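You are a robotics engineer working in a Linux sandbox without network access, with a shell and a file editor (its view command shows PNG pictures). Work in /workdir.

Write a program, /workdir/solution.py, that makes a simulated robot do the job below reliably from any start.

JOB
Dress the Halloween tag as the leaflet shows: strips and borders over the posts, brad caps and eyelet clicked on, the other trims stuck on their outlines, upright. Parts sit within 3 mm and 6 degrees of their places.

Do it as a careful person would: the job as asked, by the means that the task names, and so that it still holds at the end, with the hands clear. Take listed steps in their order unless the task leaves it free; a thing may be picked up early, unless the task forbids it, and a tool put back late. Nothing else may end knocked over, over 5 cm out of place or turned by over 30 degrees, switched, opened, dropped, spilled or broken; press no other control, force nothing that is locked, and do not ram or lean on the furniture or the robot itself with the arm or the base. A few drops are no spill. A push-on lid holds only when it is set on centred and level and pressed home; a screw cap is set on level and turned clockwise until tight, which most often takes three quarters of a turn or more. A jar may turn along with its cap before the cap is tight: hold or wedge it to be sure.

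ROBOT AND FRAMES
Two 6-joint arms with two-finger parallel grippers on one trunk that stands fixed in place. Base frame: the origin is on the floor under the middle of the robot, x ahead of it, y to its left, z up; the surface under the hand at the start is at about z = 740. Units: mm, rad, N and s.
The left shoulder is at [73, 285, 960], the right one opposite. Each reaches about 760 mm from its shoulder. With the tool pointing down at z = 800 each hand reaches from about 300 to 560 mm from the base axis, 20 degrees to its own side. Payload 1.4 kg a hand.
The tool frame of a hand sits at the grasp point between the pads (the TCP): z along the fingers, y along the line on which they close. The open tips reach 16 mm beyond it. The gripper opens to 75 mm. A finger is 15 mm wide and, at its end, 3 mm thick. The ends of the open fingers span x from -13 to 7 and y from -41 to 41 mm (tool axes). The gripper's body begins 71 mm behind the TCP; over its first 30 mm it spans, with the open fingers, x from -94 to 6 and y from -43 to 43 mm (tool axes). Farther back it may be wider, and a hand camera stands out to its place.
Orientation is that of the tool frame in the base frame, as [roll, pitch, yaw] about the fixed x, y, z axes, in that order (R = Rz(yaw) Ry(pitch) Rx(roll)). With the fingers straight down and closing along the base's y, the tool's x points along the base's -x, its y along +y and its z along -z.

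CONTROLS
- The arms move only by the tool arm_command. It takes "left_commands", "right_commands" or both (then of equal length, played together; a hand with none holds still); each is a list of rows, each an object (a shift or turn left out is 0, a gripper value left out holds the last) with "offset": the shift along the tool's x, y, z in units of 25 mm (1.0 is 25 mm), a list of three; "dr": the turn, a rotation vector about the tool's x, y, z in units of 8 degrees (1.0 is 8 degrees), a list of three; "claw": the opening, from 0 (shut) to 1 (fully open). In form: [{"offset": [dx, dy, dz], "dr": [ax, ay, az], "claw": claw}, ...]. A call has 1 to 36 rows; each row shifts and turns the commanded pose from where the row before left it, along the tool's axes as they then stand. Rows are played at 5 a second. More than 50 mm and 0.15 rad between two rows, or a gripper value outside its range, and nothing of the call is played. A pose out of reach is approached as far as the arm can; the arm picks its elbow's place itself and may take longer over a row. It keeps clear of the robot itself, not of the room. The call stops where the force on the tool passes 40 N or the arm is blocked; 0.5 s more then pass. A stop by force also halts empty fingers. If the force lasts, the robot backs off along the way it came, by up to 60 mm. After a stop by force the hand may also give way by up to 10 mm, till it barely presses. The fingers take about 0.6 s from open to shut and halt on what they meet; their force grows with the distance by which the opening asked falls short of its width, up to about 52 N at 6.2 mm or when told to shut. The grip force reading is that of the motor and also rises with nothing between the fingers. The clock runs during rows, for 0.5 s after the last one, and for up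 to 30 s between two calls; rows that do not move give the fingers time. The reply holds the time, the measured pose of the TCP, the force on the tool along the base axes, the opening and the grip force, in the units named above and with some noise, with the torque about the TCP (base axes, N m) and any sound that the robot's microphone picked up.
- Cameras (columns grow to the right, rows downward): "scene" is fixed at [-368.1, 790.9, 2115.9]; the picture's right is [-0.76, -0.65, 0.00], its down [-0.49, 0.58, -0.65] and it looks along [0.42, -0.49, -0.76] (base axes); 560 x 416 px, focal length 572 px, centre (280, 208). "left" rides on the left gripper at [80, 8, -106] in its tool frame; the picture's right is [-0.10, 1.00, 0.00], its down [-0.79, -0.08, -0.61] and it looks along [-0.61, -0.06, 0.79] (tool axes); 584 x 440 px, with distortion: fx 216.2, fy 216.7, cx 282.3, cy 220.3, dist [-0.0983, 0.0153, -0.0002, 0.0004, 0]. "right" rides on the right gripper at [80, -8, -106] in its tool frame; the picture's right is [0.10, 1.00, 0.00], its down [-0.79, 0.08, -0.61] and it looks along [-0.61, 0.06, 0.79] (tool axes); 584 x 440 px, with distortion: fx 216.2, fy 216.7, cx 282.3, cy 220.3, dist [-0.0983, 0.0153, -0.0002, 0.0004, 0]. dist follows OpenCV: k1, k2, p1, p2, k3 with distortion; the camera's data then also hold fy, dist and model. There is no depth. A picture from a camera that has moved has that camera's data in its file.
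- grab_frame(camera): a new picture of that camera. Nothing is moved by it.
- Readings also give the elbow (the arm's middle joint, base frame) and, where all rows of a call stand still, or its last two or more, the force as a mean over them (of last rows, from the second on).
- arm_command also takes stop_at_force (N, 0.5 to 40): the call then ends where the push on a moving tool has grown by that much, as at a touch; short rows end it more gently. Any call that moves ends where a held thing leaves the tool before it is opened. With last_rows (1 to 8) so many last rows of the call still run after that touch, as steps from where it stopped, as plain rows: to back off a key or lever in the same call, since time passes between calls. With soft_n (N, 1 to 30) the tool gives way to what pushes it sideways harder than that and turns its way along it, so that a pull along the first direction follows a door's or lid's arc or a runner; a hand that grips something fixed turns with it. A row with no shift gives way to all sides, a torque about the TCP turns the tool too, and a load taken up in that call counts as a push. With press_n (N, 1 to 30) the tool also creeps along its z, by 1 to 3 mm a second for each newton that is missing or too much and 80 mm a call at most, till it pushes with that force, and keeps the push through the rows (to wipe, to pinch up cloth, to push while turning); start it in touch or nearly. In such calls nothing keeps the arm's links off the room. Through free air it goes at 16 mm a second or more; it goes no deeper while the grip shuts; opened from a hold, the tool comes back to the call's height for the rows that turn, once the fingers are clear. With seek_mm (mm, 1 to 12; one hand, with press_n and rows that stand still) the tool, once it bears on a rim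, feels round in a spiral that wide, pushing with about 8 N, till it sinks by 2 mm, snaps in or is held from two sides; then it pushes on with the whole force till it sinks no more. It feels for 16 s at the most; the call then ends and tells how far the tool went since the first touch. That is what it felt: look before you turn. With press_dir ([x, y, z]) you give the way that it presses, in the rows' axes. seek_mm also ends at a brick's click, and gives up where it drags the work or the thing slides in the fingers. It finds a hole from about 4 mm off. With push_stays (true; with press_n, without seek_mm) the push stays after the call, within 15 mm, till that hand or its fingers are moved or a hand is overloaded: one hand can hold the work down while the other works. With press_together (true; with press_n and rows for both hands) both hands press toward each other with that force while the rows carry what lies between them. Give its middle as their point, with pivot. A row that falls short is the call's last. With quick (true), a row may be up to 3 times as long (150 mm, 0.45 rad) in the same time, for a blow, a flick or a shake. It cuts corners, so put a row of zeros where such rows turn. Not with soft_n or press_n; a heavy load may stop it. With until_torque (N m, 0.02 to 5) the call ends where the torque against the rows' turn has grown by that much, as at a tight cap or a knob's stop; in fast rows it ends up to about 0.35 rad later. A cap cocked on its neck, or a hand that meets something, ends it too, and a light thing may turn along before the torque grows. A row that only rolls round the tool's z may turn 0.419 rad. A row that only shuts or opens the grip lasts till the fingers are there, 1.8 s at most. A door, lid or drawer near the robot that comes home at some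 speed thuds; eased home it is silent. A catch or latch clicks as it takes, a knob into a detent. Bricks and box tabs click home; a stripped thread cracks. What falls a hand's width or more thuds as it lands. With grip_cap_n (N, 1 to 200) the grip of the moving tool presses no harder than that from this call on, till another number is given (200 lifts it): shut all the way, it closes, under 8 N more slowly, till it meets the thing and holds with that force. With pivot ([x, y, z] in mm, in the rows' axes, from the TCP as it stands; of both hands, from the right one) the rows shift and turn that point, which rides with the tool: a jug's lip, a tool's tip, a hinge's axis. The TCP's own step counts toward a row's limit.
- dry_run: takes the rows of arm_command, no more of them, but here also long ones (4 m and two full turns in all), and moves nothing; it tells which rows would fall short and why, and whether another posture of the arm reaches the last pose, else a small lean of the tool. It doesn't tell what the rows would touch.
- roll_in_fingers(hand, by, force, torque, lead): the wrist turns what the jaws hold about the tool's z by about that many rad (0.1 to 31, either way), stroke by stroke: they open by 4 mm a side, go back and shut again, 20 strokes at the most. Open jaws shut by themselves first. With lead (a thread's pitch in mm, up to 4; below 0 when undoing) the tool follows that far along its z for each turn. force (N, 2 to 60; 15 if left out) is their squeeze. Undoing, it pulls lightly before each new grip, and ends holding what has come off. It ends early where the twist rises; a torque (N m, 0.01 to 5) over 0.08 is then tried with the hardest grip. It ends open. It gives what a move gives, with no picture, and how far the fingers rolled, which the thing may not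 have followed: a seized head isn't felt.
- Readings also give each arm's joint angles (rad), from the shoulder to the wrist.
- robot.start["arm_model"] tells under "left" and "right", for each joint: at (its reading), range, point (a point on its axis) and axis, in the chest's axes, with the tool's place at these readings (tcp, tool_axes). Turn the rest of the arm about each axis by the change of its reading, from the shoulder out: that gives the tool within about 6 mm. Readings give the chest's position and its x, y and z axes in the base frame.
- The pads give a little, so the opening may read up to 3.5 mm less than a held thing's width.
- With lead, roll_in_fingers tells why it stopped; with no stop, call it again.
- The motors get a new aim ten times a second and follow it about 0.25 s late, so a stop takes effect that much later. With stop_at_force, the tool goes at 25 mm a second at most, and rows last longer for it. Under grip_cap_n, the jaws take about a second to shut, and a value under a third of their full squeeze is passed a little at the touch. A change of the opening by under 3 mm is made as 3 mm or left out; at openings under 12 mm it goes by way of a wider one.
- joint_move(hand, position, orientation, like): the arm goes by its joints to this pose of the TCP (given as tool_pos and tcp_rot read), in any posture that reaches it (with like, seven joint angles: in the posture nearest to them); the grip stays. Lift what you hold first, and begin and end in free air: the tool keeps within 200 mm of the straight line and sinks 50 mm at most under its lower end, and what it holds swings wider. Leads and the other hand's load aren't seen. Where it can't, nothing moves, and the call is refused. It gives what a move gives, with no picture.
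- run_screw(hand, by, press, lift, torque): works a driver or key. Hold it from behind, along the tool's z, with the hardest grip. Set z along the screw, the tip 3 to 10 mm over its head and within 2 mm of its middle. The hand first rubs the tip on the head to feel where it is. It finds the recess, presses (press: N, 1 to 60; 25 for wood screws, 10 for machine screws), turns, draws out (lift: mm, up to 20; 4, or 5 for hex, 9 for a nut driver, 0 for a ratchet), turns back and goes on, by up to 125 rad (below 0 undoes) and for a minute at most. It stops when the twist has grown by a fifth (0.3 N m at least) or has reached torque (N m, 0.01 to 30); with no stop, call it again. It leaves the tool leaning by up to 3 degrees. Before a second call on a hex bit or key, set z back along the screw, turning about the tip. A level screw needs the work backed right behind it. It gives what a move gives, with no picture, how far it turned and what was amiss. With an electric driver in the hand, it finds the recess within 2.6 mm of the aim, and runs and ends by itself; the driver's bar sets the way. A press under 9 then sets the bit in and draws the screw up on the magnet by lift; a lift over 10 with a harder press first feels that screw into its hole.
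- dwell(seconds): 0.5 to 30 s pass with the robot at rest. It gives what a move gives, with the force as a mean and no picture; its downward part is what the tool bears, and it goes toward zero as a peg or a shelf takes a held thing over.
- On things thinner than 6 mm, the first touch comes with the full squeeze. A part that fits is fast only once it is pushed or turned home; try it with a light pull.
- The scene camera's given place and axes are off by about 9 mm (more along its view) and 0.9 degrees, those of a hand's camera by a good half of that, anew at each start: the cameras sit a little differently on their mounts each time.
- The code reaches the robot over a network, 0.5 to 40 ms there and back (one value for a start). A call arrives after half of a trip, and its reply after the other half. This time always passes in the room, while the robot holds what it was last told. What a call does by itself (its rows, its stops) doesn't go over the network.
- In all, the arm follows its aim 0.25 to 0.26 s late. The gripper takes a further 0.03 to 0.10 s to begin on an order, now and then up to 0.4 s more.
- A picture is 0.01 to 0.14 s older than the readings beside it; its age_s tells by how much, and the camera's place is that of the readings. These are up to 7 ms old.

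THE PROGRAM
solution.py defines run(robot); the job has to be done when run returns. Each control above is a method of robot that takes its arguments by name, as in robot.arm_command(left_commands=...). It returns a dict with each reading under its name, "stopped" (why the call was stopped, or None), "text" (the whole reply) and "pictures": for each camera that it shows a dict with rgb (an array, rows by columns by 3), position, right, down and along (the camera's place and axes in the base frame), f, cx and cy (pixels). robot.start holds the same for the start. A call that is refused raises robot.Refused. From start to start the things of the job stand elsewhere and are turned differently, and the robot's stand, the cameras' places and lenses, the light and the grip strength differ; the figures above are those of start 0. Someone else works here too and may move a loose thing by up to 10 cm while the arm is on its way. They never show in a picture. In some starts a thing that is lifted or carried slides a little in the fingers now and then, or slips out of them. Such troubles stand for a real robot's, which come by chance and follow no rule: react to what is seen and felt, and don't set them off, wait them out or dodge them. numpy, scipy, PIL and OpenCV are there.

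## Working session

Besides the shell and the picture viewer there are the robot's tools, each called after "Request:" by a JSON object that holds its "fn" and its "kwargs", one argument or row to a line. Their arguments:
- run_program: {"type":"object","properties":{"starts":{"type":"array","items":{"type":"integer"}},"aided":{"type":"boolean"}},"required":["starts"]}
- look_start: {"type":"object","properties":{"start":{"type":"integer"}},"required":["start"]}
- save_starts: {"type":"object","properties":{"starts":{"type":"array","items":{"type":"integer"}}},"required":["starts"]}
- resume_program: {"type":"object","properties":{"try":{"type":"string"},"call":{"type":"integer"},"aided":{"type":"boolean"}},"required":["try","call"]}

Start 0 reads:
t: 0.0
left_tool_pos: [273.5, 9.3, 963.1]
left_tcp_rot: [-3.14, 0.009, 3.138]
left_force: [-0.3, -0.4, -0.6]
left_ft_torque: [0.01, 0.0, -0.01]
left_finger_gap: 75.0
left_finger_force: 0.0
left_joint angles: [0.848, 0.45, 0.0, 1.337, 1.347, 1.576, 0.845]
left_elbow: [149.0, 199.0, 1198.0]
right_tool_pos: [306.9, -247.5, 961.9]
right_tcp_rot: [3.137, 0.0, -3.14]
right_force: [0.2, -0.3, -0.9]
right_ft_torque: [0.01, -0.03, 0.0]
right_finger_gap: 75.0
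right_finger_force: 0.0
right_joint angles: [0.176, 0.089, 0.0, 1.805, 1.246, 1.566, 0.175]
right_elbow: [102.9, -292.0, 1223.2]
chest position: [0.0, -0.2, 960.0]
chest axes: [[1.0, 0.0004, 0.0], [-0.0004, 1.0, 0.0], [0.0, 0.0, 1.0]]
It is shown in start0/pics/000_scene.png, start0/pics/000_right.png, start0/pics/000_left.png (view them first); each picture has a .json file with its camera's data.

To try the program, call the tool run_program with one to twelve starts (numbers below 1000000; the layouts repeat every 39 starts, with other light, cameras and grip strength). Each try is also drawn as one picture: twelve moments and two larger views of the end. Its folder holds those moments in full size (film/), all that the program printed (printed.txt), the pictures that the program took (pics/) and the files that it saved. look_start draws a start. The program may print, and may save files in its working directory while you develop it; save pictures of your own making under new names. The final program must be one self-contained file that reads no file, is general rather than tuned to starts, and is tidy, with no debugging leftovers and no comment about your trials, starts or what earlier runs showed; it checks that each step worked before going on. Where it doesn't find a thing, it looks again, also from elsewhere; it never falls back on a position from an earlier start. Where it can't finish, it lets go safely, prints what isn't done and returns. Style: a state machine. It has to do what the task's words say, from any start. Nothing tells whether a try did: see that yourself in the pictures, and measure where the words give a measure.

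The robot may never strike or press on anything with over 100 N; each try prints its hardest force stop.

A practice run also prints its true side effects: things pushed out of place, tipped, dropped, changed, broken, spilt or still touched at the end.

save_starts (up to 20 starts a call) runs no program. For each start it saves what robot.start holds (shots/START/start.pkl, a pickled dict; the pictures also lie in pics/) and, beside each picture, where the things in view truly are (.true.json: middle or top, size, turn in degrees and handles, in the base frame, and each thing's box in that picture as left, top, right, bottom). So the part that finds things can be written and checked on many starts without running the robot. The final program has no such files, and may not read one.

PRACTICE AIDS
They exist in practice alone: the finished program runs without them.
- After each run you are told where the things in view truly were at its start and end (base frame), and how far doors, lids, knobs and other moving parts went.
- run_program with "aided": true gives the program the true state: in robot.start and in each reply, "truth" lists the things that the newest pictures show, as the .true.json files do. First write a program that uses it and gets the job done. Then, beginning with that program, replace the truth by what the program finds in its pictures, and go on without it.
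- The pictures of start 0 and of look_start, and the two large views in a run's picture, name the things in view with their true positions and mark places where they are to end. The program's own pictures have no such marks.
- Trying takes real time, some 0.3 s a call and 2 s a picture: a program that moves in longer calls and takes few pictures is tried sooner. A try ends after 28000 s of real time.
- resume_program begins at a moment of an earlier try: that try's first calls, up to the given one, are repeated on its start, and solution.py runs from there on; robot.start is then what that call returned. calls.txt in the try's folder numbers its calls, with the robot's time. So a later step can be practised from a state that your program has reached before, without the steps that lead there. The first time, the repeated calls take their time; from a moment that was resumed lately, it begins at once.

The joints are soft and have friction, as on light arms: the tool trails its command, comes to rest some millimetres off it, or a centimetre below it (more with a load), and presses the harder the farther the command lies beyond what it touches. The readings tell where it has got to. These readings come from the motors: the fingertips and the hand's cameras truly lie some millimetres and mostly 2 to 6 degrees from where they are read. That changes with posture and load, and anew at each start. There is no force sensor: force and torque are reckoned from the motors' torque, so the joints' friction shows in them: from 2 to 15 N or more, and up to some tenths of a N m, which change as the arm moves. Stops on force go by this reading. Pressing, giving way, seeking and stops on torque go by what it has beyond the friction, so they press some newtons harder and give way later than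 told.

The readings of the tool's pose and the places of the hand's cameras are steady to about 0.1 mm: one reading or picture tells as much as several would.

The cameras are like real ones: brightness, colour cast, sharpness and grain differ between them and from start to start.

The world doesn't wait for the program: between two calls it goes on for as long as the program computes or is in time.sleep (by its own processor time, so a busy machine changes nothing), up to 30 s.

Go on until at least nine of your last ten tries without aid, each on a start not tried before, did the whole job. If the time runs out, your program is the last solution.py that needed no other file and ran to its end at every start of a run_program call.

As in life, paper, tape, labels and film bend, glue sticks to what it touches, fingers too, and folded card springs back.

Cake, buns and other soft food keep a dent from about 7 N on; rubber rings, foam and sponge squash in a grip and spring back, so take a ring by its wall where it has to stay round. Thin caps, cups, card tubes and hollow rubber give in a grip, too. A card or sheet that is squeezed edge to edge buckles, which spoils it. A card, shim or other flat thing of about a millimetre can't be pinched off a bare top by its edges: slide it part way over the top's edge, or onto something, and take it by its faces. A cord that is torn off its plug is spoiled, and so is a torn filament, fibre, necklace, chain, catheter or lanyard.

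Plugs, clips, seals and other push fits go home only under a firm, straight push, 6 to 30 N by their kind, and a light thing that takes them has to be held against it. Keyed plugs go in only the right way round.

```bash
cd /workdir; ls -laR . | head -50; cat start0/pics/*.json; nproc; free -g; python3 -c "import cv2, scipy, numpy; print(cv2.__version__, scipy.__version__, numpy.__version__)"; pip list 2>/dev/null
```

```text
.:
total 16
drwxr-xr-x  4 agent agent 4096 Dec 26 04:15 .
drwxr-xr-x 22 root  root  4096 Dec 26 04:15 ..
drwxr-xr-x  2 agent agent 4096 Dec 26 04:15 pics
drwxr-xr-x  3 agent agent 4096 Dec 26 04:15 start0

./pics:
total 8
drwxr-xr-x 2 agent agent 4096 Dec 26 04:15 .
drwxr-xr-x 4 agent agent 4096 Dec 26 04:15 ..

./start0:
total 12
drwxr-xr-x 3 agent agent 4096 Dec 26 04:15 .
drwxr-xr-x 4 agent agent 4096 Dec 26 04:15 ..
drwxr-xr-x 2 agent agent 4096 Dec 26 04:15 pics

./start0/pics:
total 1100
drwxr-xr-x 2 agent agent   4096 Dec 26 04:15 .
drwxr-xr-x 3 agent agent   4096 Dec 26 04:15 ..
-rw-r--r-- 1 agent agent    272 Jan  1  1970 000_left.json
-rw-r--r-- 1 agent agent 336090 Jan  1  1970 000_left.png
-rw-r--r-- 1 agent agent    275 Jan  1  1970 000_right.json
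-rw-r--r-- 1 agent agent 368129 Jan  1  1970 000_right.png
-rw-r--r-- 1 agent agent    198 Jan  1  1970 000_scene.json
-rw-r--r-- 1 agent agent 396780 Jan  1  1970 000_scene.png
{"position": [194.0, 17.7, 1068.6], "right": [0.1023, 0.9947, -0.0], "down": [0.7812, -0.0804, 0.619], "along": [0.6158, -0.0633, -0.7854], "f": 216.2, "cx": 282.3, "cy": 220.3, "fy": 216.7, "dist": [-0.0983, 0.0153, -0.0002, 0.0004, 0], "model": "radial", "age_s": 0.054}{"position": [227.4, -255.5, 1067.7], "right": [-0.0977, 0.9952, 0.006], "down": [0.7868, 0.0736, 0.6129], "along": [0.6095, 0.0646, -0.7902], "f": 216.2, "cx": 282.3, "cy": 220.3, "fy": 216.7, "dist": [-0.0983, 0.0153, -0.0002, 0.0004, 0], "model": "radial", "age_s": 0.037}{"position": [-368.1, 790.9, 2115.9], "right": [-0.7632, -0.6462, 0.0], "down": [-0.4931, 0.5824, -0.6462], "along": [0.4176, -0.4932, -0.7631], "f": 571.5, "cx": 280.0, "cy": 208.0, "age_s": 0.102}2
               total        used        free      shared  buff/cache   available
Mem:               3           0           3           0           0           3
Swap:              0           0           0
4.12.0 1.16.1 2.3.5
```

View /workdir/start0/pics/000_scene.png

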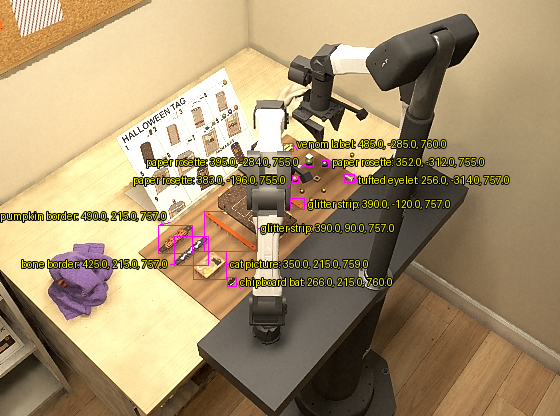

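View /workdir/start0/pics/000_right.png

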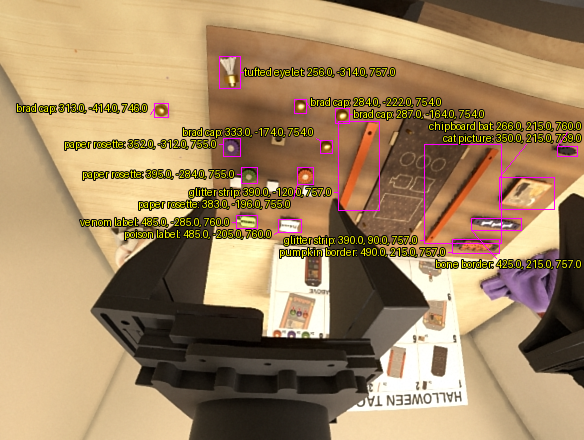

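View /workdir/start0/pics/000_left.png

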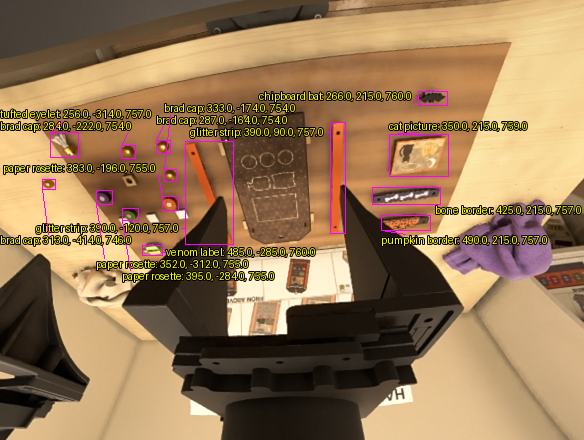

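Request:
{"fn": "save_starts", "kwargs": {
  "starts": [0,1,2,3,4,5,6,7,8,9,10,11,12,13,14,15,16,17,18,19]
}}

```text
shots/0: start.pkl, pics/000_scene.true.json, pics/000_right.true.json, pics/000_left.true.json
shots/1: start.pkl, pics/000_scene.true.json, pics/000_right.true.json, pics/000_left.true.json
shots/2: start.pkl, pics/000_scene.true.json, pics/000_right.true.json, pics/000_left.true.json
shots/3: start.pkl, pics/000_scene.true.json, pics/000_right.true.json, pics/000_left.true.json
shots/4: start.pkl, pics/000_scene.true.json, pics/000_right.true.json, pics/000_left.true.json
shots/5: start.pkl, pics/000_scene.true.json, pics/000_right.true.json, pics/000_left.true.json
shots/6: start.pkl, pics/000_scene.true.json, pics/000_right.true.json, pics/000_left.true.json
shots/7: start.pkl, pics/000_scene.true.json, pics/000_right.true.json, pics/000_left.true.json
shots/8: start.pkl, pics/000_scene.true.json, pics/000_right.true.json, pics/000_left.true.json
shots/9: start.pkl, pics/000_scene.true.json, pics/000_right.true.json, pics/000_left.true.json
shots/10: start.pkl, pics/000_scene.true.json, pics/000_right.true.json, pics/000_left.true.json
shots/11: start.pkl, pics/000_scene.true.json, pics/000_right.true.json, pics/000_left.true.json
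shots/12: start.pkl, pics/000_scene.true.json, pics/000_right.true.json, pics/000_left.true.json
shots/13: start.pkl, pics/000_scene.true.json, pics/000_right.true.json, pics/000_left.true.json
shots/14: start.pkl, pics/000_scene.true.json, pics/000_right.true.json, pics/000_left.true.json
shots/15: start.pkl, pics/000_scene.true.json, pics/000_right.true.json, pics/000_left.true.json
shots/16: start.pkl, pics/000_scene.true.json, pics/000_right.true.json, pics/000_left.true.json
shots/17: start.pkl, pics/000_scene.true.json, pics/000_right.true.json, pics/000_left.true.json
shots/18: start.pkl, pics/000_scene.true.json, pics/000_right.true.json, pics/000_left.true.json
shots/19: start.pkl, pics/000_scene.true.json, pics/000_right.true.json, pics/000_left.true.json
```

Request:
{"fn": "look_start", "kwargs": {
  "start": 1
}}

```text
t: 0.0
left_tool_pos: [267.8, 59.6, 962.3]
left_tcp_rot: [3.14, 0.011, 3.138]
left_force: [0.9, 0.6, -0.1]
left_ft_torque: [0.01, 0.03, 0.01]
left_finger_gap: 75.2
left_finger_force: 0.1
left_joint angles: [0.766, 0.286, 0.0, 1.566, 1.285, 1.578, 0.763]
left_elbow: [128.1, 234.2, 1213.2]
right_tool_pos: [364.1, -287.8, 962.2]
right_tcp_rot: [3.137, 0.005, -3.141]
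right_force: [0.8, -1.0, 0.4]
right_ft_torque: [-0.04, 0.03, -0.02]
right_finger_gap: 75.2
right_finger_force: 0.0
right_joint angles: [0.033, 0.288, 0.0, 1.564, 1.285, 1.566, 0.033]
right_elbow: [155.1, -297.1, 1213.1]
chest position: [-0.2, -0.1, 959.9]
chest axes: [[1.0, 0.0, 0.0], [0.0, 1.0, 0.0], [0.0, 0.0, 1.0]]
pictures: runs/002_start1/pics/000_scene.png, runs/002_start1/pics/000_right.png, runs/002_start1/pics/000_left.png
```

```bash
cd /workdir; ls shots/0 shots/0/pics; cat shots/0/pics/000_left.true.json; echo; cat shots/0/pics/000_scene.true.json; echo; python3 -c "
import pickle
d=pickle.load(open('shots/0/start.pkl','rb'))
for k,v in d.items():
    if k=='pictures':
        for c,p in v.items(): print(c,{a:(b.shape if hasattr(b,'shape') and a=='rgb' else b) for a,b in p.items()})
    else: print(k,repr(v))
"
```

```text
shots/0:
pics
start.pkl

shots/0/pics:
000_left.json
000_left.png
000_left.true.json
000_right.json
000_right.png
000_right.true.json
000_scene.json
000_scene.png
000_scene.true.json
{"time_s": 0.0, "things": [{"name": "glitter strip", "centre": [390.0, 90.0, 757.0], "size": [14.0, 204.0, 3.0], "yaw": -90.0, "tilt": 0, "foot_top_z": [756.0, 759.0], "box": [330, 122, 345, 233]}, {"name": "glitter strip", "centre": [390.0, -120.0, 757.0], "size": [14.0, 204.0, 3.0], "yaw": -90.0, "tilt": 0, "foot_top_z": [756.0, 759.0], "box": [185, 141, 233, 244]}, {"name": "pumpkin border", "centre": [490.0, 215.0, 757.0], "size": [120.0, 29.0, 3.0], "yaw": -90.0, "tilt": 0, "foot_top_z": [756.0, 759.0], "box": [381, 215, 430, 230]}, {"name": "bone border", "centre": [425.0, 215.0, 757.0], "size": [120.0, 20.0, 3.0], "yaw": -90.0, "tilt": 0, "foot_top_z": [756.0, 759.0], "box": [372, 187, 440, 204]}, {"name": "cat picture", "centre": [350.0, 215.0, 759.0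], "size": [76.0, 54.0, 5.0], "yaw": -90.0, "tilt": 0, "foot_top_z": [756.0, 761.0], "box": [389, 134, 448, 176]}, {"name": "poison label", "centre": [485.0, -205.0, 760.0], "size": [37.0, 30.0, 7.0], "yaw": -90.0, "tilt": 0, "foot_top_z": [756.0, 763.0]}, {"name": "venom label", "centre": [485.0, -285.0, 760.0], "size": [37.0, 25.0, 7.0], "yaw": -90.0, "tilt": 0, "foot_top_z": [756.0, 763.0], "box": [142, 245, 162, 255]}, {"name": "paper rosette", "centre": [383.0, -196.0, 755.0], "size": [23.0, 23.0, 13.0], "yaw": -39.0, "tilt": 0, "foot_top_z": [748.0, 761.0], "box": [162, 196, 178, 210]}, {"name": "paper rosette", "centre": [352.0, -312.0, 755.0], "size": [23.0, 23.0, 13.0], "yaw": -60.0, "tilt": 0, "foot_top_z": [748.0, 761.0], "box": [96, 190, 112, 204]}, {"name": "paper rosette", "centre": [395.0, -284.0, 755.0], "size": [23.0, 23.0, 13.0], "yaw": -72.0, "tilt": 0, "foot_top_z": [748.0, 761.0], "box": [122, 208, 138, 220]}, {"name": "chipboard bat", "centre": [266.0, 215.0, 760.0], "size": [35.0, 12.0, 7.0], "yaw": -90.0, "tilt": 0, "foot_top_z": [756.0, 763.0], "box": [418, 91, 447, 105]}, {"name": "brad cap", "centre": [284.0, -222.0, 754.0], "size": [16.0, 16.0, 12.0], "yaw": 178.0, "tilt": 0, "foot_top_z": [748.0, 760.0], "box": [121, 145, 135, 158]}, {"name": "brad cap", "centre": [287.0, -164.0, 754.0], "size": [16.0, 16.0, 12.0], "yaw": 36.0, "tilt": 0, "foot_top_z": [748.0, 760.0], "box": [156, 140, 170, 153]}, {"name": "brad cap", "centre": [333.0, -174.0, 754.0], "size": [16.0, 16.0, 12.0], "yaw": 35.0, "tilt": 0, "foot_top_z": [748.0, 760.0], "box": [164, 169, 176, 181]}, {"name": "brad cap", "centre": [313.0, -414.0, 746.0], "size": [16.0, 16.0, 12.0], "yaw": 134.0, "tilt": 0, "foot_top_z": [740.0, 752.0], "box": [42, 179, 55, 189]}, {"name": "tufted eyelet",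 "centre": [256.0, -314.0, 757.0], "size": [18.0, 18.0, 31.0], "yaw": -168.0, "tilt": 92, "foot_top_z": [747.0, 766.0], "box": [50, 132, 78, 157]}]}
{"time_s": 0.0, "things": [{"name": "glitter strip", "centre": [390.0, 90.0, 757.0], "size": [14.0, 204.0, 3.0], "yaw": -90.0, "tilt": 0, "foot_top_z": [756.0, 759.0], "box": [204, 211, 257, 251]}, {"name": "glitter strip", "centre": [390.0, -120.0, 757.0], "size": [14.0, 204.0, 3.0], "yaw": -90.0, "tilt": 0, "foot_top_z": [756.0, 759.0], "box": [290, 198, 304, 209]}, {"name": "pumpkin border", "centre": [490.0, 215.0, 757.0], "size": [120.0, 29.0, 3.0], "yaw": -90.0, "tilt": 0, "foot_top_z": [756.0, 759.0], "box": [158, 225, 192, 253]}, {"name": "bone border", "centre": [425.0, 215.0, 757.0], "size": [120.0, 20.0, 3.0], "yaw": -90.0, "tilt": 0, "foot_top_z": [756.0, 759.0], "box": [174, 236, 208, 265]}, {"name": "cat picture", "centre": [350.0, 215.0, 759.0], "size": [76.0, 54.0, 5.0], "yaw": -90.0, "tilt": 0, "foot_top_z": [756.0, 761.0], "box": [193, 251, 226, 279]}, {"name": "poison label", "centre": [485.0, -205.0, 760.0], "size": [37.0, 30.0, 7.0], "yaw": -90.0, "tilt": 0, "foot_top_z": [756.0, 763.0]}, {"name": "venom label", "centre": [485.0, -285.0, 760.0], "size": [37.0, 25.0, 7.0], "yaw": -90.0, "tilt": 0, "foot_top_z": [756.0, 763.0], "box": [283, 143, 293, 151]}, {"name": "paper rosette", "centre": [383.0, -196.0, 755.0], "size": [23.0, 23.0, 13.0], "yaw": -39.0, "tilt": 0, "foot_top_z": [748.0, 761.0], "box": [292, 175, 298, 182]}, {"name": "paper rosette", "centre": [352.0, -312.0, 755.0], "size": [23.0, 23.0, 13.0], "yaw": -60.0, "tilt": 0, "foot_top_z": [748.0, 761.0], "box": [321, 160, 328, 167]}, {"name": "paper rosette", "centre": [395.0, -284.0, 755.0], "size": [23.0, 23.0, 13.0], "yaw": -72.0, "tilt": 0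, "foot_top_z": [748.0, 761.0], "box": [305, 159, 313, 166]}, {"name": "chipboard bat", "centre": [266.0, 215.0, 760.0], "size": [35.0, 12.0, 7.0], "yaw": -90.0, "tilt": 0, "foot_top_z": [756.0, 763.0], "box": [227, 277, 236, 286]}, {"name": "brad cap", "centre": [284.0, -222.0, 754.0], "size": [16.0, 16.0, 12.0], "yaw": 178.0, "tilt": 0, "foot_top_z": [748.0, 760.0]}, {"name": "brad cap", "centre": [287.0, -164.0, 754.0], "size": [16.0, 16.0, 12.0], "yaw": 36.0, "tilt": 0, "foot_top_z": [748.0, 760.0]}, {"name": "brad cap", "centre": [333.0, -174.0, 754.0], "size": [16.0, 16.0, 12.0], "yaw": 35.0, "tilt": 0, "foot_top_z": [748.0, 760.0]}, {"name": "brad cap", "centre": [313.0, -414.0, 746.0], "size": [16.0, 16.0, 12.0], "yaw": 134.0, "tilt": 0, "foot_top_z": [740.0, 752.0]}, {"name": "tufted eyelet", "centre": [256.0, -314.0, 757.0], "size": [18.0, 18.0, 31.0], "yaw": -168.0, "tilt": 92, "foot_top_z": [747.0, 766.0], "box": [344, 174, 354, 182]}]}
stopped None
text 't: 0.0\nleft_tool_pos: [273.5, 9.3, 963.1]\nleft_tcp_rot: [-3.14, 0.009, 3.138]\nleft_force: [-0.3, -0.4, -0.6]\nleft_ft_torque: [0.01, 0.0, -0.01]\nleft_finger_gap: 75.0\nleft_finger_force: 0.0\nleft_joint angles: [0.848, 0.45, 0.0, 1.337, 1.347, 1.576, 0.845]\nleft_elbow: [149.0, 199.0, 1198.0]\nright_tool_pos: [306.9, -247.5, 961.9]\nright_tcp_rot: [3.137, 0.0, -3.14]\nright_force: [0.2, -0.3, -0.9]\nright_ft_torque: [0.01, -0.03, 0.0]\nright_finger_gap: 75.0\nright_finger_force: 0.0\nright_joint angles: [0.176, 0.089, 0.0, 1.805, 1.246, 1.566, 0.175]\nright_elbow: [102.9, -292.0, 1223.2]\nchest position: [0.0, -0.2, 960.0]\nchest axes: [[1.0, 0.0004, 0.0], [-0.0004, 1.0, 0.0], [0.0, 0.0, 1.0]]'
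t 0.0
left_tool_pos [273.5, 9.3, 963.1]
left_tcp_rot [-3.14, 0.009, 3.138]
left_force [-0.3, -0.4, -0.6]
left_ft_torque [0.01, 0.0, -0.01]
left_finger_gap 75.0
left_finger_force 0.0
left_joint angles [0.848, 0.45, 0.0, 1.337, 1.347, 1.576, 0.845]
left_elbow [149.0, 199.0, 1198.0]
right_tool_pos [306.9, -247.5, 961.9]
right_tcp_rot [3.137, 0.0, -3.14]
right_force [0.2, -0.3, -0.9]
right_ft_torque [0.01, -0.03, 0.0]
right_finger_gap 75.0
right_finger_force 0.0
right_joint angles [0.176, 0.089, 0.0, 1.805, 1.246, 1.566, 0.175]
right_elbow [102.9, -292.0, 1223.2]
chest position [0.0, -0.2, 960.0]
chest axes [[1.0, 0.0004, 0.0], [-0.0004, 1.0, 0.0], [0.0, 0.0, 1.0]]
scene {'position': array([-368.1,  790.9, 2115.9]), 'right': array([-0.7632, -0.6462,  0.    ]), 'down': array([-0.4931,  0.5824, -0.6462]), 'along': array([ 0.4176, -0.4932, -0.7631]), 'f': 571.5, 'cx': 280.0, 'cy': 208.0, 'age_s': 0.102, 'rgb': (416, 560, 3)}
right {'position': array([ 227.4, -255.5, 1067.7]), 'right': array([-0.0977,  0.9952,  0.006 ]), 'down': array([0.7868, 0.0736, 0.6129]), 'along': array([ 0.6095,  0.0646, -0.7902]), 'f': 216.2, 'cx': 282.3, 'cy': 220.3, 'fy': 216.7, 'dist': array([-0.0983,  0.0153, -0.0002,  0.0004,  0.    ]), 'model': 'radial', 'age_s': 0.037, 'rgb': (440, 584, 3)}
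left {'position': array([ 194. ,   17.7, 1068.6]), 'right': array([ 0.1023,  0.9947, -0.    ]), 'down': array([ 0.7812, -0.0804,  0.619 ]), 'along': array([ 0.6158, -0.0633, -0.7854]), 'f': 216.2, 'cx': 282.3, 'cy': 220.3, 'fy': 216.7, 'dist': array([-0.0983,  0.0153, -0.0002,  0.0004,  0.    ]), 'model': 'radial', 'age_s': 0.054, 'rgb': (440, 584, 3)}
arm_model {'left': {'at': [0.84893, 0.45012, 0.0, 1.33692, 1.34809, 1.57638, 0.84439], 'range': [[-2.58309, 3.01942], [-1.53589, 2.05949], [0.0, 0.0], [0.03491, 3.05433], [-1.53589, 1.53589], [0.03491, 3.10669], [-2.05949, 2.05949]], 'point': [[60.0, 300.0, -40.9], [73.2, 285.0, 0.0], [73.2, 285.0, 0.0], [149.1, 198.8, 237.7], [315.8, 9.5, 243.7], [342.2, -20.5, 170.0], [316.4, 9.1, 134.4]], 'axis': [[0.0, 0.0, -1.0], [0.7505, 0.6609, 0.0], [0.0, 0.0, 0.0], [0.7505, 0.6609, 0.0], [0.7505, 0.6609, 0.0], [0.6608, -0.7505, 0.0065], [-0.0085, 0.0012, 1.0]], 'slides': [False, False, False, False, False, False, False], 'tcp': [273.5, 9.2, 3.1], 'tool_axes': [[-1.0, 0.0044, -0.0085], [0.0044, 1.0, -0.0011], [0.0085, -0.0012, -1.0]]}, 'right': {'at': [0.17575, 0.08901, 0.0, 1.80484, 1.24634, 1.56521, 0.17506], 'range': [[-2.58309, 3.01942], [-1.53589, 2.05949], [0.0, 0.0], [0.03491, 3.05433], [-1.53589, 1.53589], [0.03491, 3.10669], [-2.05949, 2.05949]], 'point': [[60.0, -300.0, -40.9], [79.7, -296.5, 0.0], [79.7, -296.5, 0.0], [102.8, -292.4, 263.0], [350.3, -248.4, 242.1], [389.3, -241.5, 168.1], [350.4, -248.2, 132.8]], 'axis': [[0.0, 0.0, 1.0], [-0.1748, 0.9846, 0.0], [0.0, 0.0, 0.0], [-0.1748, 0.9846, 0.0], [-0.1748, 0.9846, 0.0], [-0.9846, -0.1748, -0.0014], [0.0004, 0.0058, -1.0]], 'slides': [False, False, False, False, False, False, False], 'tcp': [306.5, -247.5, 1.8], 'tool_axes': [[-1.0, -0.0007, -0.0004], [-0.0007, 1.0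, 0.0058], [0.0004, 0.0058, -1.0]]}}
```

View /workdir/runs/002_start1/pics/000_left.png

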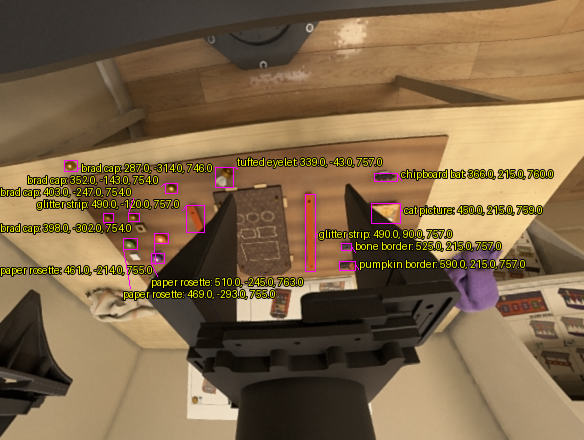

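Request:
{"fn": "save_starts", "kwargs": {
  "starts": [20,21,22,23,24,25,26,27,28,29,30,31,32,33,34,35,36,37,38]
}}

```text
shots/20: start.pkl, pics/000_scene.true.json, pics/000_right.true.json, pics/000_left.true.json
shots/21: start.pkl, pics/000_scene.true.json, pics/000_right.true.json, pics/000_left.true.json
shots/22: start.pkl, pics/000_scene.true.json, pics/000_right.true.json, pics/000_left.true.json
shots/23: start.pkl, pics/000_scene.true.json, pics/000_right.true.json, pics/000_left.true.json
shots/24: start.pkl, pics/000_scene.true.json, pics/000_right.true.json, pics/000_left.true.json
shots/25: start.pkl, pics/000_scene.true.json, pics/000_right.true.json, pics/000_left.true.json
shots/26: start.pkl, pics/000_scene.true.json, pics/000_right.true.json, pics/000_left.true.json
shots/27: start.pkl, pics/000_scene.true.json, pics/000_right.true.json, pics/000_left.true.json
shots/28: start.pkl, pics/000_scene.true.json, pics/000_right.true.json, pics/000_left.true.json
shots/29: start.pkl, pics/000_scene.true.json, pics/000_right.true.json, pics/000_left.true.json
shots/30: start.pkl, pics/000_scene.true.json, pics/000_right.true.json, pics/000_left.true.json
shots/31: start.pkl, pics/000_scene.true.json, pics/000_right.true.json, pics/000_left.true.json
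shots/32: start.pkl, pics/000_scene.true.json, pics/000_right.true.json, pics/000_left.true.json
shots/33: start.pkl, pics/000_scene.true.json, pics/000_right.true.json, pics/000_left.true.json
shots/34: start.pkl, pics/000_scene.true.json, pics/000_right.true.json, pics/000_left.true.json
shots/35: start.pkl, pics/000_scene.true.json, pics/000_right.true.json, pics/000_left.true.json
shots/36: start.pkl, pics/000_scene.true.json, pics/000_right.true.json, pics/000_left.true.json
shots/37: start.pkl, pics/000_scene.true.json, pics/000_right.true.json, pics/000_left.true.json
shots/38: start.pkl, pics/000_scene.true.json, pics/000_right.true.json, pics/000_left.true.json
```

```bash
cd /workdir; mkdir -p tools tmp; cat > tools/tab.py <<'E'
import json,sys,pickle
for s in range(39):
    try: d=json.load(open(f'shots/{s}/pics/000_left.true.json'))
    except: continue
    st=pickle.load(open(f'shots/{s}/start.pkl','rb'))
    print(s,st['left_tool_pos'],st['right_tool_pos'],st['chest position'])
    print('   ',' | '.join(f"{t['name'].split()[0][:4]} {t['centre'][0]:.0f},{t['centre'][1]:.0f},{t['centre'][2]:.0f} y{t['yaw']:.0f}"+(f" t{t['tilt']}" if t['tilt'] else '') for t in d['things']))
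E
python3 tools/tab.py
```

```text
0 [273.5, 9.3, 963.1] [306.9, -247.5, 961.9] [0.0, -0.2, 960.0]
    glit 390,90,757 y-90 | glit 390,-120,757 y-90 | pump 490,215,757 y-90 | bone 425,215,757 y-90 | cat 350,215,759 y-90 | pois 485,-205,760 y-90 | veno 485,-285,760 y-90 | pape 383,-196,755 y-39 | pape 352,-312,755 y-60 | pape 395,-284,755 y-72 | chip 266,215,760 y-90 | brad 284,-222,754 y178 | brad 287,-164,754 y36 | brad 333,-174,754 y35 | brad 313,-414,746 y134 | tuft 256,-314,757 y-168 t92
1 [267.8, 59.6, 962.3] [364.1, -287.8, 962.2] [-0.2, -0.1, 959.9]
    glit 490,90,757 y-90 | glit 490,-120,757 y-90 | pump 590,215,757 y-90 | bone 525,215,757 y-90 | cat 450,215,759 y-90 | pois 585,-205,760 y-90 | veno 585,-285,760 y-90 | pape 461,-214,755 y-107 | pape 510,-245,763 y-90 | pape 469,-293,755 y-46 | chip 366,215,760 y-90 | brad 398,-302,754 y-24 | brad 403,-247,754 y-5 | brad 352,-143,754 y-141 | brad 287,-314,746 y-93 | tuft 339,-43,757 y-45 t92
2 [299.6, 146.1, 992.4] [314.0, -109.3, 962.5] [-0.2, 0.0, 959.9]
    glit 490,190,757 y-90 | glit 490,-20,757 y-90 | pump 590,315,757 y-90 | bone 525,315,757 y-90 | cat 450,315,759 y-90 | pois 585,-105,760 y-90 | veno 585,-185,760 y-90 | pape 452,-98,755 y87 | pape 516,-198,763 y-167 | pape 464,-166,755 y69 | chip 366,315,760 y-90 | brad 282,155,746 y-19 | brad 389,-58,754 y-45 | brad 291,67,746 y45 t180 | brad 645,-286,746 y-41 | tuft 460,-282,749 y-87 t92
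3 [243.4, 486.6, 999.8] [265.6, -63.8, 988.4] [-0.0, -0.3, 960.0]
    glit 540,240,757 y-90 | glit 540,30,757 y-90 | pump 640,365,757 y-90 | bone 575,365,757 y-90 | cat 500,365,759 y-90 | pois 635,-55,760 y-90 | veno 635,-135,760 y-90 | pape 520,-65,755 y-158 | pape 579,-96,757 y47 t21 | pape 517,-144,755 y57 | chip 416,365,760 y-90 | brad 501,-259,746 y69 | brad 372,-86,754 y-112 | brad 420,-292,746 y-156 | brad 345,-172,746 y-175 | tuft 370,32,757 y-3 t92
4 [265.9, 65.8, 962.4] [307.7, -243.4, 1018.0] [0.0, 0.0, 960.1]
    glit 540,90,757 y-90 | glit 540,-120,757 y-90 | pump 640,215,757 y-90 | bone 575,215,757 y-90 | cat 500,215,759 y-90 | pois 635,-205,760 y-90 | veno 635,-285,760 y-90 | pape 522,-201,755 y178 | pape 560,-245,763 y-90 | pape 560,-305,763 y-90 | chip 416,215,760 y-90 | brad 449,-195,754 y131 | brad 450,-247,754 y-12 | brad 366,-322,754 y57 | brad 435,-370,746 y-82 t180 | tuft 409,-411,749 y147 t92
5 [300.4, 145.4, 998.1] [303.6, -134.0, 1003.2] [-0.2, 0.2, 960.0]
    glit 490,190,757 y-90 | glit 490,-20,757 y-90 | pump 590,315,757 y-90 | bone 525,315,757 y-90 | cat 450,315,759 y-90 | pois 585,-105,760 y-90 | veno 585,-185,760 y-90 | pape 510,-85,763 y-90 | pape 510,-145,763 y-90 | pape 462,-211,755 y135 | chip 366,315,760 y-90 | brad 393,-278,746 y72 | brad 361,169,754 y-82 | brad 323,-64,754 y-21 | brad 289,-112,746 y-100 | tuft 378,-85,757 y-112 t92
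6 [262.1, 71.1, 1011.4] [309.7, -243.5, 961.7] [-0.1, -0.1, 960.0]
    glit 440,140,757 y-90 | glit 440,-70,757 y-90 | pump 540,265,757 y-90 | bone 475,265,757 y-90 | cat 400,265,759 y-90 | pois 535,-155,760 y-90 | veno 535,-235,760 y-90 | pape 416,-146,755 y29 | pape 460,-195,763 y-90 | pape 460,-255,763 y-90 | chip 316,265,760 y-90 | brad 380,-411,746 y30 | brad 506,-350,746 y-165 | brad 339,-338,746 y-137 | brad 232,-156,746 y135 | tuft 292,-362,749 y169 t92
7 [264.3, 63.7, 962.7] [330.4, -215.2, 962.2] [0.1, -0.0, 960.0]
    glit 490,90,757 y-90 | glit 490,-120,757 y-90 | pump 590,215,757 y-90 | bone 525,215,757 y-90 | cat 450,215,759 y-90 | pois 585,-205,760 y-90 | veno 585,-285,760 y-90 | pape 519,-159,755 y-84 | pape 452,-284,755 y-41 | pape 526,-261,757 y-12 t22 | chip 366,215,760 y-90 | brad 622,-293,754 y163 | brad 445,-178,754 y37 | brad 560,-368,746 y-157 t180 | brad 628,-367,746 y141 | tuft 335,-70,757 y52 t92
8 [307.0, 125.5, 962.7] [291.2, -162.8, 1021.8] [0.1, 0.1, 960.1]
    glit 490,140,757 y-90 | glit 490,-70,757 y-90 | pump 590,265,757 y-90 | bone 525,265,757 y-90 | cat 450,265,759 y-90 | pois 585,-155,760 y-90 | veno 585,-235,760 y-90 | pape 528,-116,755 y-139 | pape 510,-195,763 y-90 | pape 460,-251,755 y63 | chip 366,265,760 y-90 | brad 468,-358,746 y-86 | brad 313,-105,754 y164 | brad 286,-199,746 y112 | brad 510,-322,746 y75 | tuft 383,-245,757 y-180 t92
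9 [300.1, 144.3, 987.3] [286.3, -169.5, 1005.6] [0.1, -0.0, 960.0]
    glit 540,90,757 y-90 | glit 540,-120,757 y-90 | pump 640,215,757 y-90 | bone 575,215,757 y-90 | cat 500,215,759 y-90 | pois 635,-205,760 y-90 | veno 635,-285,760 y-90 | pape 513,-145,755 y108 | pape 503,-274,755 y-174 | pape 560,-305,763 y-90 | chip 416,215,760 y-90 | brad 428,-155,754 y-143 | brad 330,96,746 y16 | brad 337,-209,746 y75 | brad 365,-391,746 y88 | tuft 376,-18,757 y-90 t92
10 [271.0, 38.2, 962.6] [329.6, -285.5, 999.7] [-0.2, 0.2, 960.0]
    glit 440,40,757 y-90 | glit 440,-170,757 y-90 | pump 540,165,757 y-90 | bone 475,165,757 y-90 | cat 400,165,759 y-90 | pois 535,-255,760 y-90 | veno 535,-335,760 y-90 | pape 444,-253,757 y-48 t20 | pape 476,-336,757 y136 t19 | pape 400,-335,755 y35 | chip 316,165,760 y-90 | brad 537,-436,746 y115 | brad 235,-279,746 y6 t180 | brad 344,-320,754 y-131 | brad 249,-17,746 y27 | tuft 351,-251,757 y-13 t92
11 [267.0, 63.2, 963.7] [245.8, -481.0, 960.1] [0.1, -0.2, 960.0]
    glit 440,90,757 y-90 | glit 440,-120,757 y-90 | pump 540,215,757 y-90 | bone 475,215,757 y-90 | cat 400,215,759 y-90 | pois 535,-205,760 y-90 | veno 535,-285,760 y-90 | pape 407,-187,755 y-117 | pape 460,-245,763 y-90 | pape 460,-305,763 y-90 | chip 316,215,760 y-90 | brad 281,49,754 y129 | brad 278,110,754 y-162 | brad 273,-121,754 y-179 | brad 314,-272,754 y39 | tuft 229,-80,749 y156 t92
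12 [311.9, 119.7, 982.5] [312.5, -115.1, 962.7] [0.1, 0.0, 960.0]
    glit 540,190,757 y-90 | glit 540,-20,757 y-90 | pump 640,315,757 y-90 | bone 575,315,757 y-90 | cat 500,315,759 y-90 | pois 635,-105,760 y-90 | veno 635,-185,760 y-90 | pape 579,-106,755 y155 | pape 504,-161,755 y9 | pape 525,-200,755 y-172 | chip 416,315,760 y-90 | brad 336,-38,746 y-139 | brad 759,-153,746 y-62 | brad 328,-183,746 y-28 | brad 514,-242,754 y23 | tuft 331,-123,749 y154 t92
13 [313.4, 110.4, 962.7] [306.0, -130.4, 962.0] [-0.0, 0.2, 960.1]
    glit 490,190,757 y-90 | glit 490,-20,757 y-90 | pump 590,315,757 y-90 | bone 525,315,757 y-90 | cat 450,315,759 y-90 | pois 585,-105,760 y-90 | veno 585,-185,760 y-90 | pape 492,-143,758 y-73 t33 | pape 453,-176,755 y68 | pape 510,-205,763 y-90 | chip 366,315,760 y-90 | brad 319,99,754 y70 | brad 422,-315,746 y58 | brad 327,-285,746 y101 | brad 323,-97,754 y92 | tuft 287,-186,749 y-138 t92
14 [317.1, 110.3, 962.4] [254.8, -470.4, 960.9] [-0.1, -0.3, 960.0]
    glit 490,140,757 y-90 | glit 490,-70,757 y-90 | pump 590,265,757 y-90 | bone 525,265,757 y-90 | cat 450,265,759 y-90 | pois 585,-155,760 y-90 | veno 585,-235,760 y-90 | pape 492,-111,755 y113 | pape 486,-265,755 y-138 | pape 464,-202,755 y34 | chip 366,265,760 y-90 | brad 280,-9,746 y160 | brad 584,-316,746 y160 t180 | brad 548,-198,754 y120 | brad 370,-336,746 y-50 | tuft 350,142,757 y120 t92
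15 [324.2, 83.8, 962.1] [336.4, -206.6, 964.9] [0.0, 0.0, 959.9]
    glit 390,140,757 y-90 | glit 390,-70,757 y-90 | pump 490,265,757 y-90 | bone 425,265,757 y-90 | cat 350,265,759 y-90 | pois 485,-155,760 y-90 | veno 485,-235,760 y-90 | pape 374,-178,755 y-80 | pape 415,-235,757 y88 t20 | pape 363,-236,755 y70 | chip 266,265,760 y-90 | brad 296,-190,754 y127 | brad 413,-290,754 y164 | brad 228,62,754 y43 | brad 240,-103,754 y-49 | tuft 198,-106,749 y-168 t92
16 [294.6, 410.1, 960.1] [300.0, -255.7, 1030.5] [0.1, -0.1, 960.2]
    glit 540,40,757 y-90 | glit 540,-170,757 y-90 | pump 640,165,757 y-90 | bone 575,165,757 y-90 | cat 500,165,759 y-90 | pois 635,-255,760 y-90 | veno 635,-335,760 y-90 | pape 560,-235,763 y-90 | pape 560,-295,763 y-90 | pape 541,-346,757 y-19 t21 | chip 416,165,760 y-90 | brad 340,8,746 y33 t180 | brad 336,-139,746 y-76 | brad 498,-259,754 y100 | brad 664,-202,754 y-128 | tuft 434,-203,757 y106 t92
17 [317.6, 103.1, 963.4] [311.4, -123.0, 985.1] [-0.1, -0.0, 960.0]
    glit 390,190,757 y-90 | glit 390,-20,757 y-90 | pump 490,315,757 y-90 | bone 425,315,757 y-90 | cat 350,315,759 y-90 | pois 485,-105,760 y-90 | veno 485,-185,760 y-90 | pape 389,-108,755 y-4 | pape 357,-185,755 y126 | pape 410,-205,763 y-90 | chip 266,315,760 y-90 | brad 444,-316,746 y10 | brad 259,-182,754 y21 | brad 178,-86,746 y-125 | brad 282,-306,746 y122 | tuft 298,-104,757 y-166 t92
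18 [298.9, 146.9, 962.0] [311.8, -117.7, 988.7] [0.1, -0.2, 960.0]
    glit 390,190,757 y-90 | glit 390,-20,757 y-90 | pump 490,315,757 y-90 | bone 425,315,757 y-90 | cat 350,315,759 y-90 | pois 485,-105,760 y-90 | veno 485,-185,760 y-90 | pape 354,-102,755 y162 | pape 410,-145,763 y-90 | pape 430,-214,757 y-95 t20 | chip 266,315,760 y-90 | brad 364,-286,746 y124 | brad 243,4,754 y112 | brad 217,-55,754 y38 | brad 249,80,754 y-8 | tuft 264,-306,749 y-108 t92
19 [273.3, 18.8, 963.3] [282.1, -275.0, 990.7] [-0.0, -0.0, 960.1]
    glit 390,90,757 y-90 | glit 390,-120,757 y-90 | pump 490,215,757 y-90 | bone 425,215,757 y-90 | cat 350,215,759 y-90 | pois 485,-205,760 y-90 | veno 485,-285,760 y-90 | pape 383,-163,755 y2 | pape 392,-251,758 y-130 t34 | pape 410,-305,763 y-90 | chip 266,215,760 y-90 | brad 217,51,754 y-148 | brad 217,-190,754 y-90 | brad 318,-328,754 y179 | brad 254,-116,754 y-41 | tuft 528,-296,757 y162 t92
20 [290.6, 164.4, 995.0] [255.4, -88.7, 999.1] [-0.0, -0.0, 959.9]
    glit 540,240,757 y-90 | glit 540,30,757 y-90 | pump 640,365,757 y-90 | bone 575,365,757 y-90 | cat 500,365,759 y-90 | pois 635,-55,760 y-90 | veno 635,-135,760 y-90 | pape 517,-78,755 y-81 | pape 503,-158,755 y146 | pape 559,-112,758 y-180 t35 | chip 416,365,760 y-90 | brad 376,244,754 y-51 | brad 438,-180,754 y-74 | brad 372,-81,754 y-84 | brad 459,-106,754 y171 | tuft 357,11,755 y155 t120
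21 [273.5, 13.8, 962.7] [325.6, -327.0, 995.0] [0.1, 0.1, 960.0]
    glit 440,40,757 y-90 | glit 440,-170,757 y-90 | pump 540,165,757 y-90 | bone 475,165,757 y-90 | cat 400,165,759 y-90 | pois 535,-255,760 y-90 | veno 535,-335,760 y-90 | pape 423,-251,755 y113 | pape 471,-321,755 y154 | pape 407,-365,755 y-76 | chip 316,165,760 y-90 | brad 339,-479,746 y111 | brad 270,-455,746 y27 | brad 300,-214,754 y114 | brad 559,-449,746 y163 | tuft 580,-345,757 y8 t98
22 [267.4, 51.8, 963.1] [344.8, -294.5, 962.2] [0.1, 0.2, 959.9]
    glit 440,90,757 y-90 | glit 440,-120,757 y-90 | pump 540,215,757 y-90 | bone 475,215,757 y-90 | cat 400,215,759 y-90 | pois 535,-205,760 y-90 | veno 535,-285,760 y-90 | pape 459,-148,755 y-172 | pape 460,-245,763 y-90 | pape 460,-305,763 y-90 | chip 316,215,760 y-90 | brad 359,-375,746 y-33 | brad 383,-203,754 y-59 | brad 251,-267,749 y45 t35 | brad 296,-11,754 y48 | tuft 538,-379,749 y-87 t92
23 [261.7, 72.7, 1018.6] [306.4, -129.9, 1008.1] [0.1, -0.1, 960.0]
    glit 440,140,757 y-90 | glit 440,-70,757 y-90 | pump 540,265,757 y-90 | bone 475,265,757 y-90 | cat 400,265,759 y-90 | pois 535,-155,760 y-90 | veno 535,-235,760 y-90 | pape 400,-105,755 y-68 | pape 439,-196,755 y-108 | pape 428,-245,755 y4 | chip 316,265,760 y-90 | brad 230,-11,746 y-54 | brad 232,133,746 y-22 | brad 679,-214,746 y-83 | brad 537,-294,754 y24 | tuft 435,-331,749 y134 t92
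24 [350.9, 182.5, 962.3] [268.9, -451.7, 993.0] [-0.2, -0.0, 960.0]
    glit 490,140,757 y-90 | glit 490,-70,757 y-90 | pump 590,265,757 y-90 | bone 525,265,757 y-90 | cat 450,265,759 y-90 | pois 585,-155,760 y-90 | veno 585,-235,760 y-90 | pape 488,-105,755 y-170 | pape 510,-195,763 y-90 | pape 461,-240,755 y35 | chip 366,265,760 y-90 | brad 632,-102,754 y-8 | brad 283,120,746 y-127 | brad 683,-236,746 y-96 | brad 306,-340,746 y-106 | tuft 279,60,749 y107 t92
25 [266.8, 55.6, 962.8] [338.4, -204.4, 961.7] [-0.1, -0.0, 959.9]
    glit 540,90,757 y-90 | glit 540,-120,757 y-90 | pump 640,215,757 y-90 | bone 575,215,757 y-90 | cat 500,215,759 y-90 | pois 635,-205,760 y-90 | veno 635,-285,760 y-90 | pape 514,-211,755 y-34 | pape 560,-245,763 y-90 | pape 520,-305,755 y18 | chip 416,215,760 y-90 | brad 402,-142,754 y22 | brad 336,-71,746 y-145 | brad 666,-122,754 y14 | brad 673,-304,754 y-129 | tuft 437,-277,757 y58 t92
26 [267.5, 51.1, 1009.8] [322.2, -337.1, 1000.6] [-0.0, 0.0, 959.8]
    glit 440,90,757 y-90 | glit 440,-120,757 y-90 | pump 540,215,757 y-90 | bone 475,215,757 y-90 | cat 400,215,759 y-90 | pois 535,-205,760 y-90 | veno 535,-285,760 y-90 | pape 423,-142,755 y75 | pape 460,-245,763 y-90 | pape 460,-305,763 y-90 | chip 316,215,760 y-90 | brad 348,-341,754 y18 | brad 391,-278,754 y12 | brad 271,-304,754 y150 | brad 290,-117,754 y-154 | tuft 341,-402,749 y148 t92
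27 [270.3, 47.0, 962.6] [318.2, -230.4, 983.9] [0.0, 0.0, 959.9]
    glit 440,90,757 y-90 | glit 440,-120,757 y-90 | pump 540,215,757 y-90 | bone 475,215,757 y-90 | cat 400,215,759 y-90 | pois 535,-205,760 y-90 | veno 535,-285,760 y-90 | pape 452,-208,755 y-4 | pape 476,-264,757 y-49 t19 | pape 404,-291,755 y-59 | chip 316,215,760 y-90 | brad 231,158,746 y82 | brad 361,-289,754 y134 | brad 502,-321,754 y179 | brad 234,23,746 y66 | tuft 609,-275,749 y2 t92
28 [273.9, 3.6, 963.3] [283.9, -273.9, 1026.0] [-0.0, -0.1, 960.3]
    glit 440,90,757 y-90 | glit 440,-120,757 y-90 | pump 540,215,757 y-90 | bone 475,215,757 y-90 | cat 400,215,759 y-90 | pois 535,-205,760 y-90 | veno 535,-285,760 y-90 | pape 411,-157,755 y47 | pape 460,-245,763 y-90 | pape 409,-314,755 y-138 | chip 316,215,760 y-90 | brad 262,51,754 y83 | brad 486,-340,754 y147 | brad 296,-122,754 y-51 | brad 274,-403,746 y64 | tuft 543,-374,749 y-132 t92
29 [266.0, 64.6, 1004.8] [345.9, -188.1, 961.9] [0.1, -0.0, 960.1]
    glit 490,90,757 y-90 | glit 490,-120,757 y-90 | pump 590,215,757 y-90 | bone 525,215,757 y-90 | cat 450,215,759 y-90 | pois 585,-205,760 y-90 | veno 585,-285,760 y-90 | pape 453,-183,755 y130 | pape 469,-254,755 y-156 | pape 492,-301,758 y38 t33 | chip 366,215,760 y-90 | brad 457,-340,754 y49 | brad 423,-296,754 y-176 | brad 281,93,746 y-18 | brad 336,-101,754 y-165 | tuft 354,75,757 y-2 t92
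30 [317.0, 109.1, 962.3] [376.9, -193.4, 962.0] [0.3, -0.2, 960.0]
    glit 490,140,757 y-90 | glit 490,-70,757 y-90 | pump 590,265,757 y-90 | bone 525,265,757 y-90 | cat 450,265,759 y-90 | pois 585,-155,760 y-90 | veno 585,-235,760 y-90 | pape 462,-129,755 y125 | pape 451,-202,755 y50 | pape 487,-252,755 y-171 | chip 366,265,760 y-90 | brad 410,-174,754 y-22 | brad 549,-247,754 y73 | brad 336,105,754 y-126 | brad 301,-223,746 y-72 | tuft 302,-289,754 y149 t113
31 [267.3, 50.8, 962.3] [239.3, -488.4, 1011.5] [-0.1, -0.1, 960.0]
    glit 490,140,757 y-90 | glit 490,-70,757 y-90 | pump 590,265,757 y-90 | bone 525,265,757 y-90 | cat 450,265,759 y-90 | pois 585,-155,760 y-90 | veno 585,-235,760 y-90 | pape 458,-90,755 y-52 | pape 477,-203,755 y-94 | pape 510,-255,763 y-90 | chip 366,265,760 y-90 | brad 335,61,754 y-134 | brad 540,-320,746 y-21 t180 | brad 536,-339,746 y46 | brad 385,-292,754 y86 | tuft 279,-107,749 y-101 t92
32 [272.4, 27.3, 962.9] [297.7, -260.3, 1010.3] [-0.1, -0.0, 959.9]
    glit 390,90,757 y-90 | glit 390,-120,757 y-90 | pump 490,215,757 y-90 | bone 425,215,757 y-90 | cat 350,215,759 y-90 | pois 485,-205,760 y-90 | veno 485,-285,760 y-90 | pape 383,-162,755 y30 | pape 360,-279,755 y-137 | pape 410,-305,763 y-90 | chip 266,215,760 y-90 | brad 610,-313,746 y50 | brad 562,-288,746 y-80 | brad 399,-433,746 y75 | brad 270,-247,754 y-134 | tuft 318,-390,749 y131 t92
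33 [273.1, 21.6, 962.2] [364.8, -306.0, 961.9] [-0.1, 0.0, 960.0]
    glit 390,90,757 y-90 | glit 390,-120,757 y-90 | pump 490,215,757 y-90 | bone 425,215,757 y-90 | cat 350,215,759 y-90 | pois 485,-205,760 y-90 | veno 485,-285,760 y-90 | pape 406,-141,755 y-27 | pape 394,-268,755 y173 | pape 410,-305,763 y-90 | chip 266,215,760 y-90 | brad 516,-129,754 y-19 | brad 492,-393,746 y-159 | brad 238,-85,754 y81 | brad 282,-377,746 y87 | tuft 221,-367,749 y-180 t92
34 [266.7, 61.3, 1004.7] [317.0, -234.8, 962.0] [0.0, -0.1, 960.0]
    glit 440,140,757 y-90 | glit 440,-70,757 y-90 | pump 540,265,757 y-90 | bone 475,265,757 y-90 | cat 400,265,759 y-90 | pois 535,-155,760 y-90 | veno 535,-235,760 y-90 | pape 457,-88,758 y-113 t30 | pape 408,-242,755 y-93 | pape 422,-196,755 y153 | chip 316,265,760 y-90 | brad 316,127,754 y167 | brad 311,-367,746 y109 | brad 332,-129,754 y-174 | brad 530,-314,746 y47 | tuft 605,-252,749 y6 t92
35 [318.9, 104.5, 962.2] [242.6, -483.8, 960.0] [0.1, 0.1, 960.1]
    glit 490,140,757 y-90 | glit 490,-70,757 y-90 | pump 590,265,757 y-90 | bone 525,265,757 y-90 | cat 450,265,759 y-90 | pois 585,-155,760 y-90 | veno 585,-235,760 y-90 | pape 493,-114,755 y147 | pape 463,-215,755 y17 | pape 513,-228,755 y139 | chip 366,265,760 y-90 | brad 291,-143,746 y-21 t180 | brad 521,-291,754 y40 | brad 416,-106,754 y-169 | brad 341,79,754 y-19 | tuft 279,-70,749 y110 t92
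36 [345.7, 194.6, 963.2] [262.5, -70.7, 985.4] [0.1, 0.1, 959.9]
    glit 440,240,757 y-90 | glit 440,30,757 y-90 | pump 540,365,757 y-90 | bone 475,365,757 y-90 | cat 400,365,759 y-90 | pois 535,-55,760 y-90 | veno 535,-135,760 y-90 | pape 448,2,755 y-116 | pape 460,-95,763 y-90 | pape 407,-118,755 y-60 | chip 316,365,760 y-90 | brad 259,-219,746 y-83 t180 | brad 337,-127,754 y-72 | brad 233,185,746 y-107 | brad 342,-78,754 y60 | tuft 498,-9,757 y-45 t92
37 [272.0, 35.6, 963.1] [341.4, -285.9, 962.0] [0.1, -0.1, 960.0]
    glit 490,90,757 y-90 | glit 490,-120,757 y-90 | pump 590,215,757 y-90 | bone 525,215,757 y-90 | cat 450,215,759 y-90 | pois 585,-205,760 y-90 | veno 585,-285,760 y-90 | pape 451,-212,755 y-91 | pape 529,-251,758 y143 t31 | pape 510,-305,763 y-90 | chip 366,215,760 y-90 | brad 282,-26,746 y-88 | brad 416,-426,746 y-12 | brad 280,-78,746 y5 | brad 701,-326,746 y-19 | tuft 438,-170,757 y130 t92
38 [248.7, 110.3, 1019.9] [309.0, -127.6, 993.8] [-0.1, 0.2, 960.1]
    glit 440,190,757 y-90 | glit 440,-20,757 y-90 | pump 540,315,757 y-90 | bone 475,315,757 y-90 | cat 400,315,759 y-90 | pois 535,-105,760 y-90 | veno 535,-185,760 y-90 | pape 404,-99,755 y-122 | pape 460,-145,763 y-90 | pape 430,-200,755 y171 | chip 316,315,760 y-90 | brad 246,-57,746 y103 | brad 290,-85,754 y38 | brad 580,-211,754 y-158 | brad 287,-169,754 y6 | tuft 277,106,757 y-33 t92
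```

```bash
cd /workdir; cat > tools/crop.py <<'E'
import sys,cv2
# crop.py in out x0 y0 x1 y1 scale
a=sys.argv
im=cv2.imread(a[1]); x0,y0,x1,y1=map(int,a[3:7]); s=float(a[7])
cv2.imwrite(a[2],cv2.resize(im[y0:y1,x0:x1],None,fx=s,fy=s,interpolation=cv2.INTER_CUBIC))
E
python3 tools/crop.py shots/0/pics/000_left.png tmp/a.png 30 60 500 300 3; python3 tools/crop.py shots/0/pics/000_scene.png tmp/b.png 100 50 400 330 4;  python3 tools/crop.py shots/0/pics/000_right.png tmp/c.png 140 20 584 420 2.7
```

```text
(no output)
```

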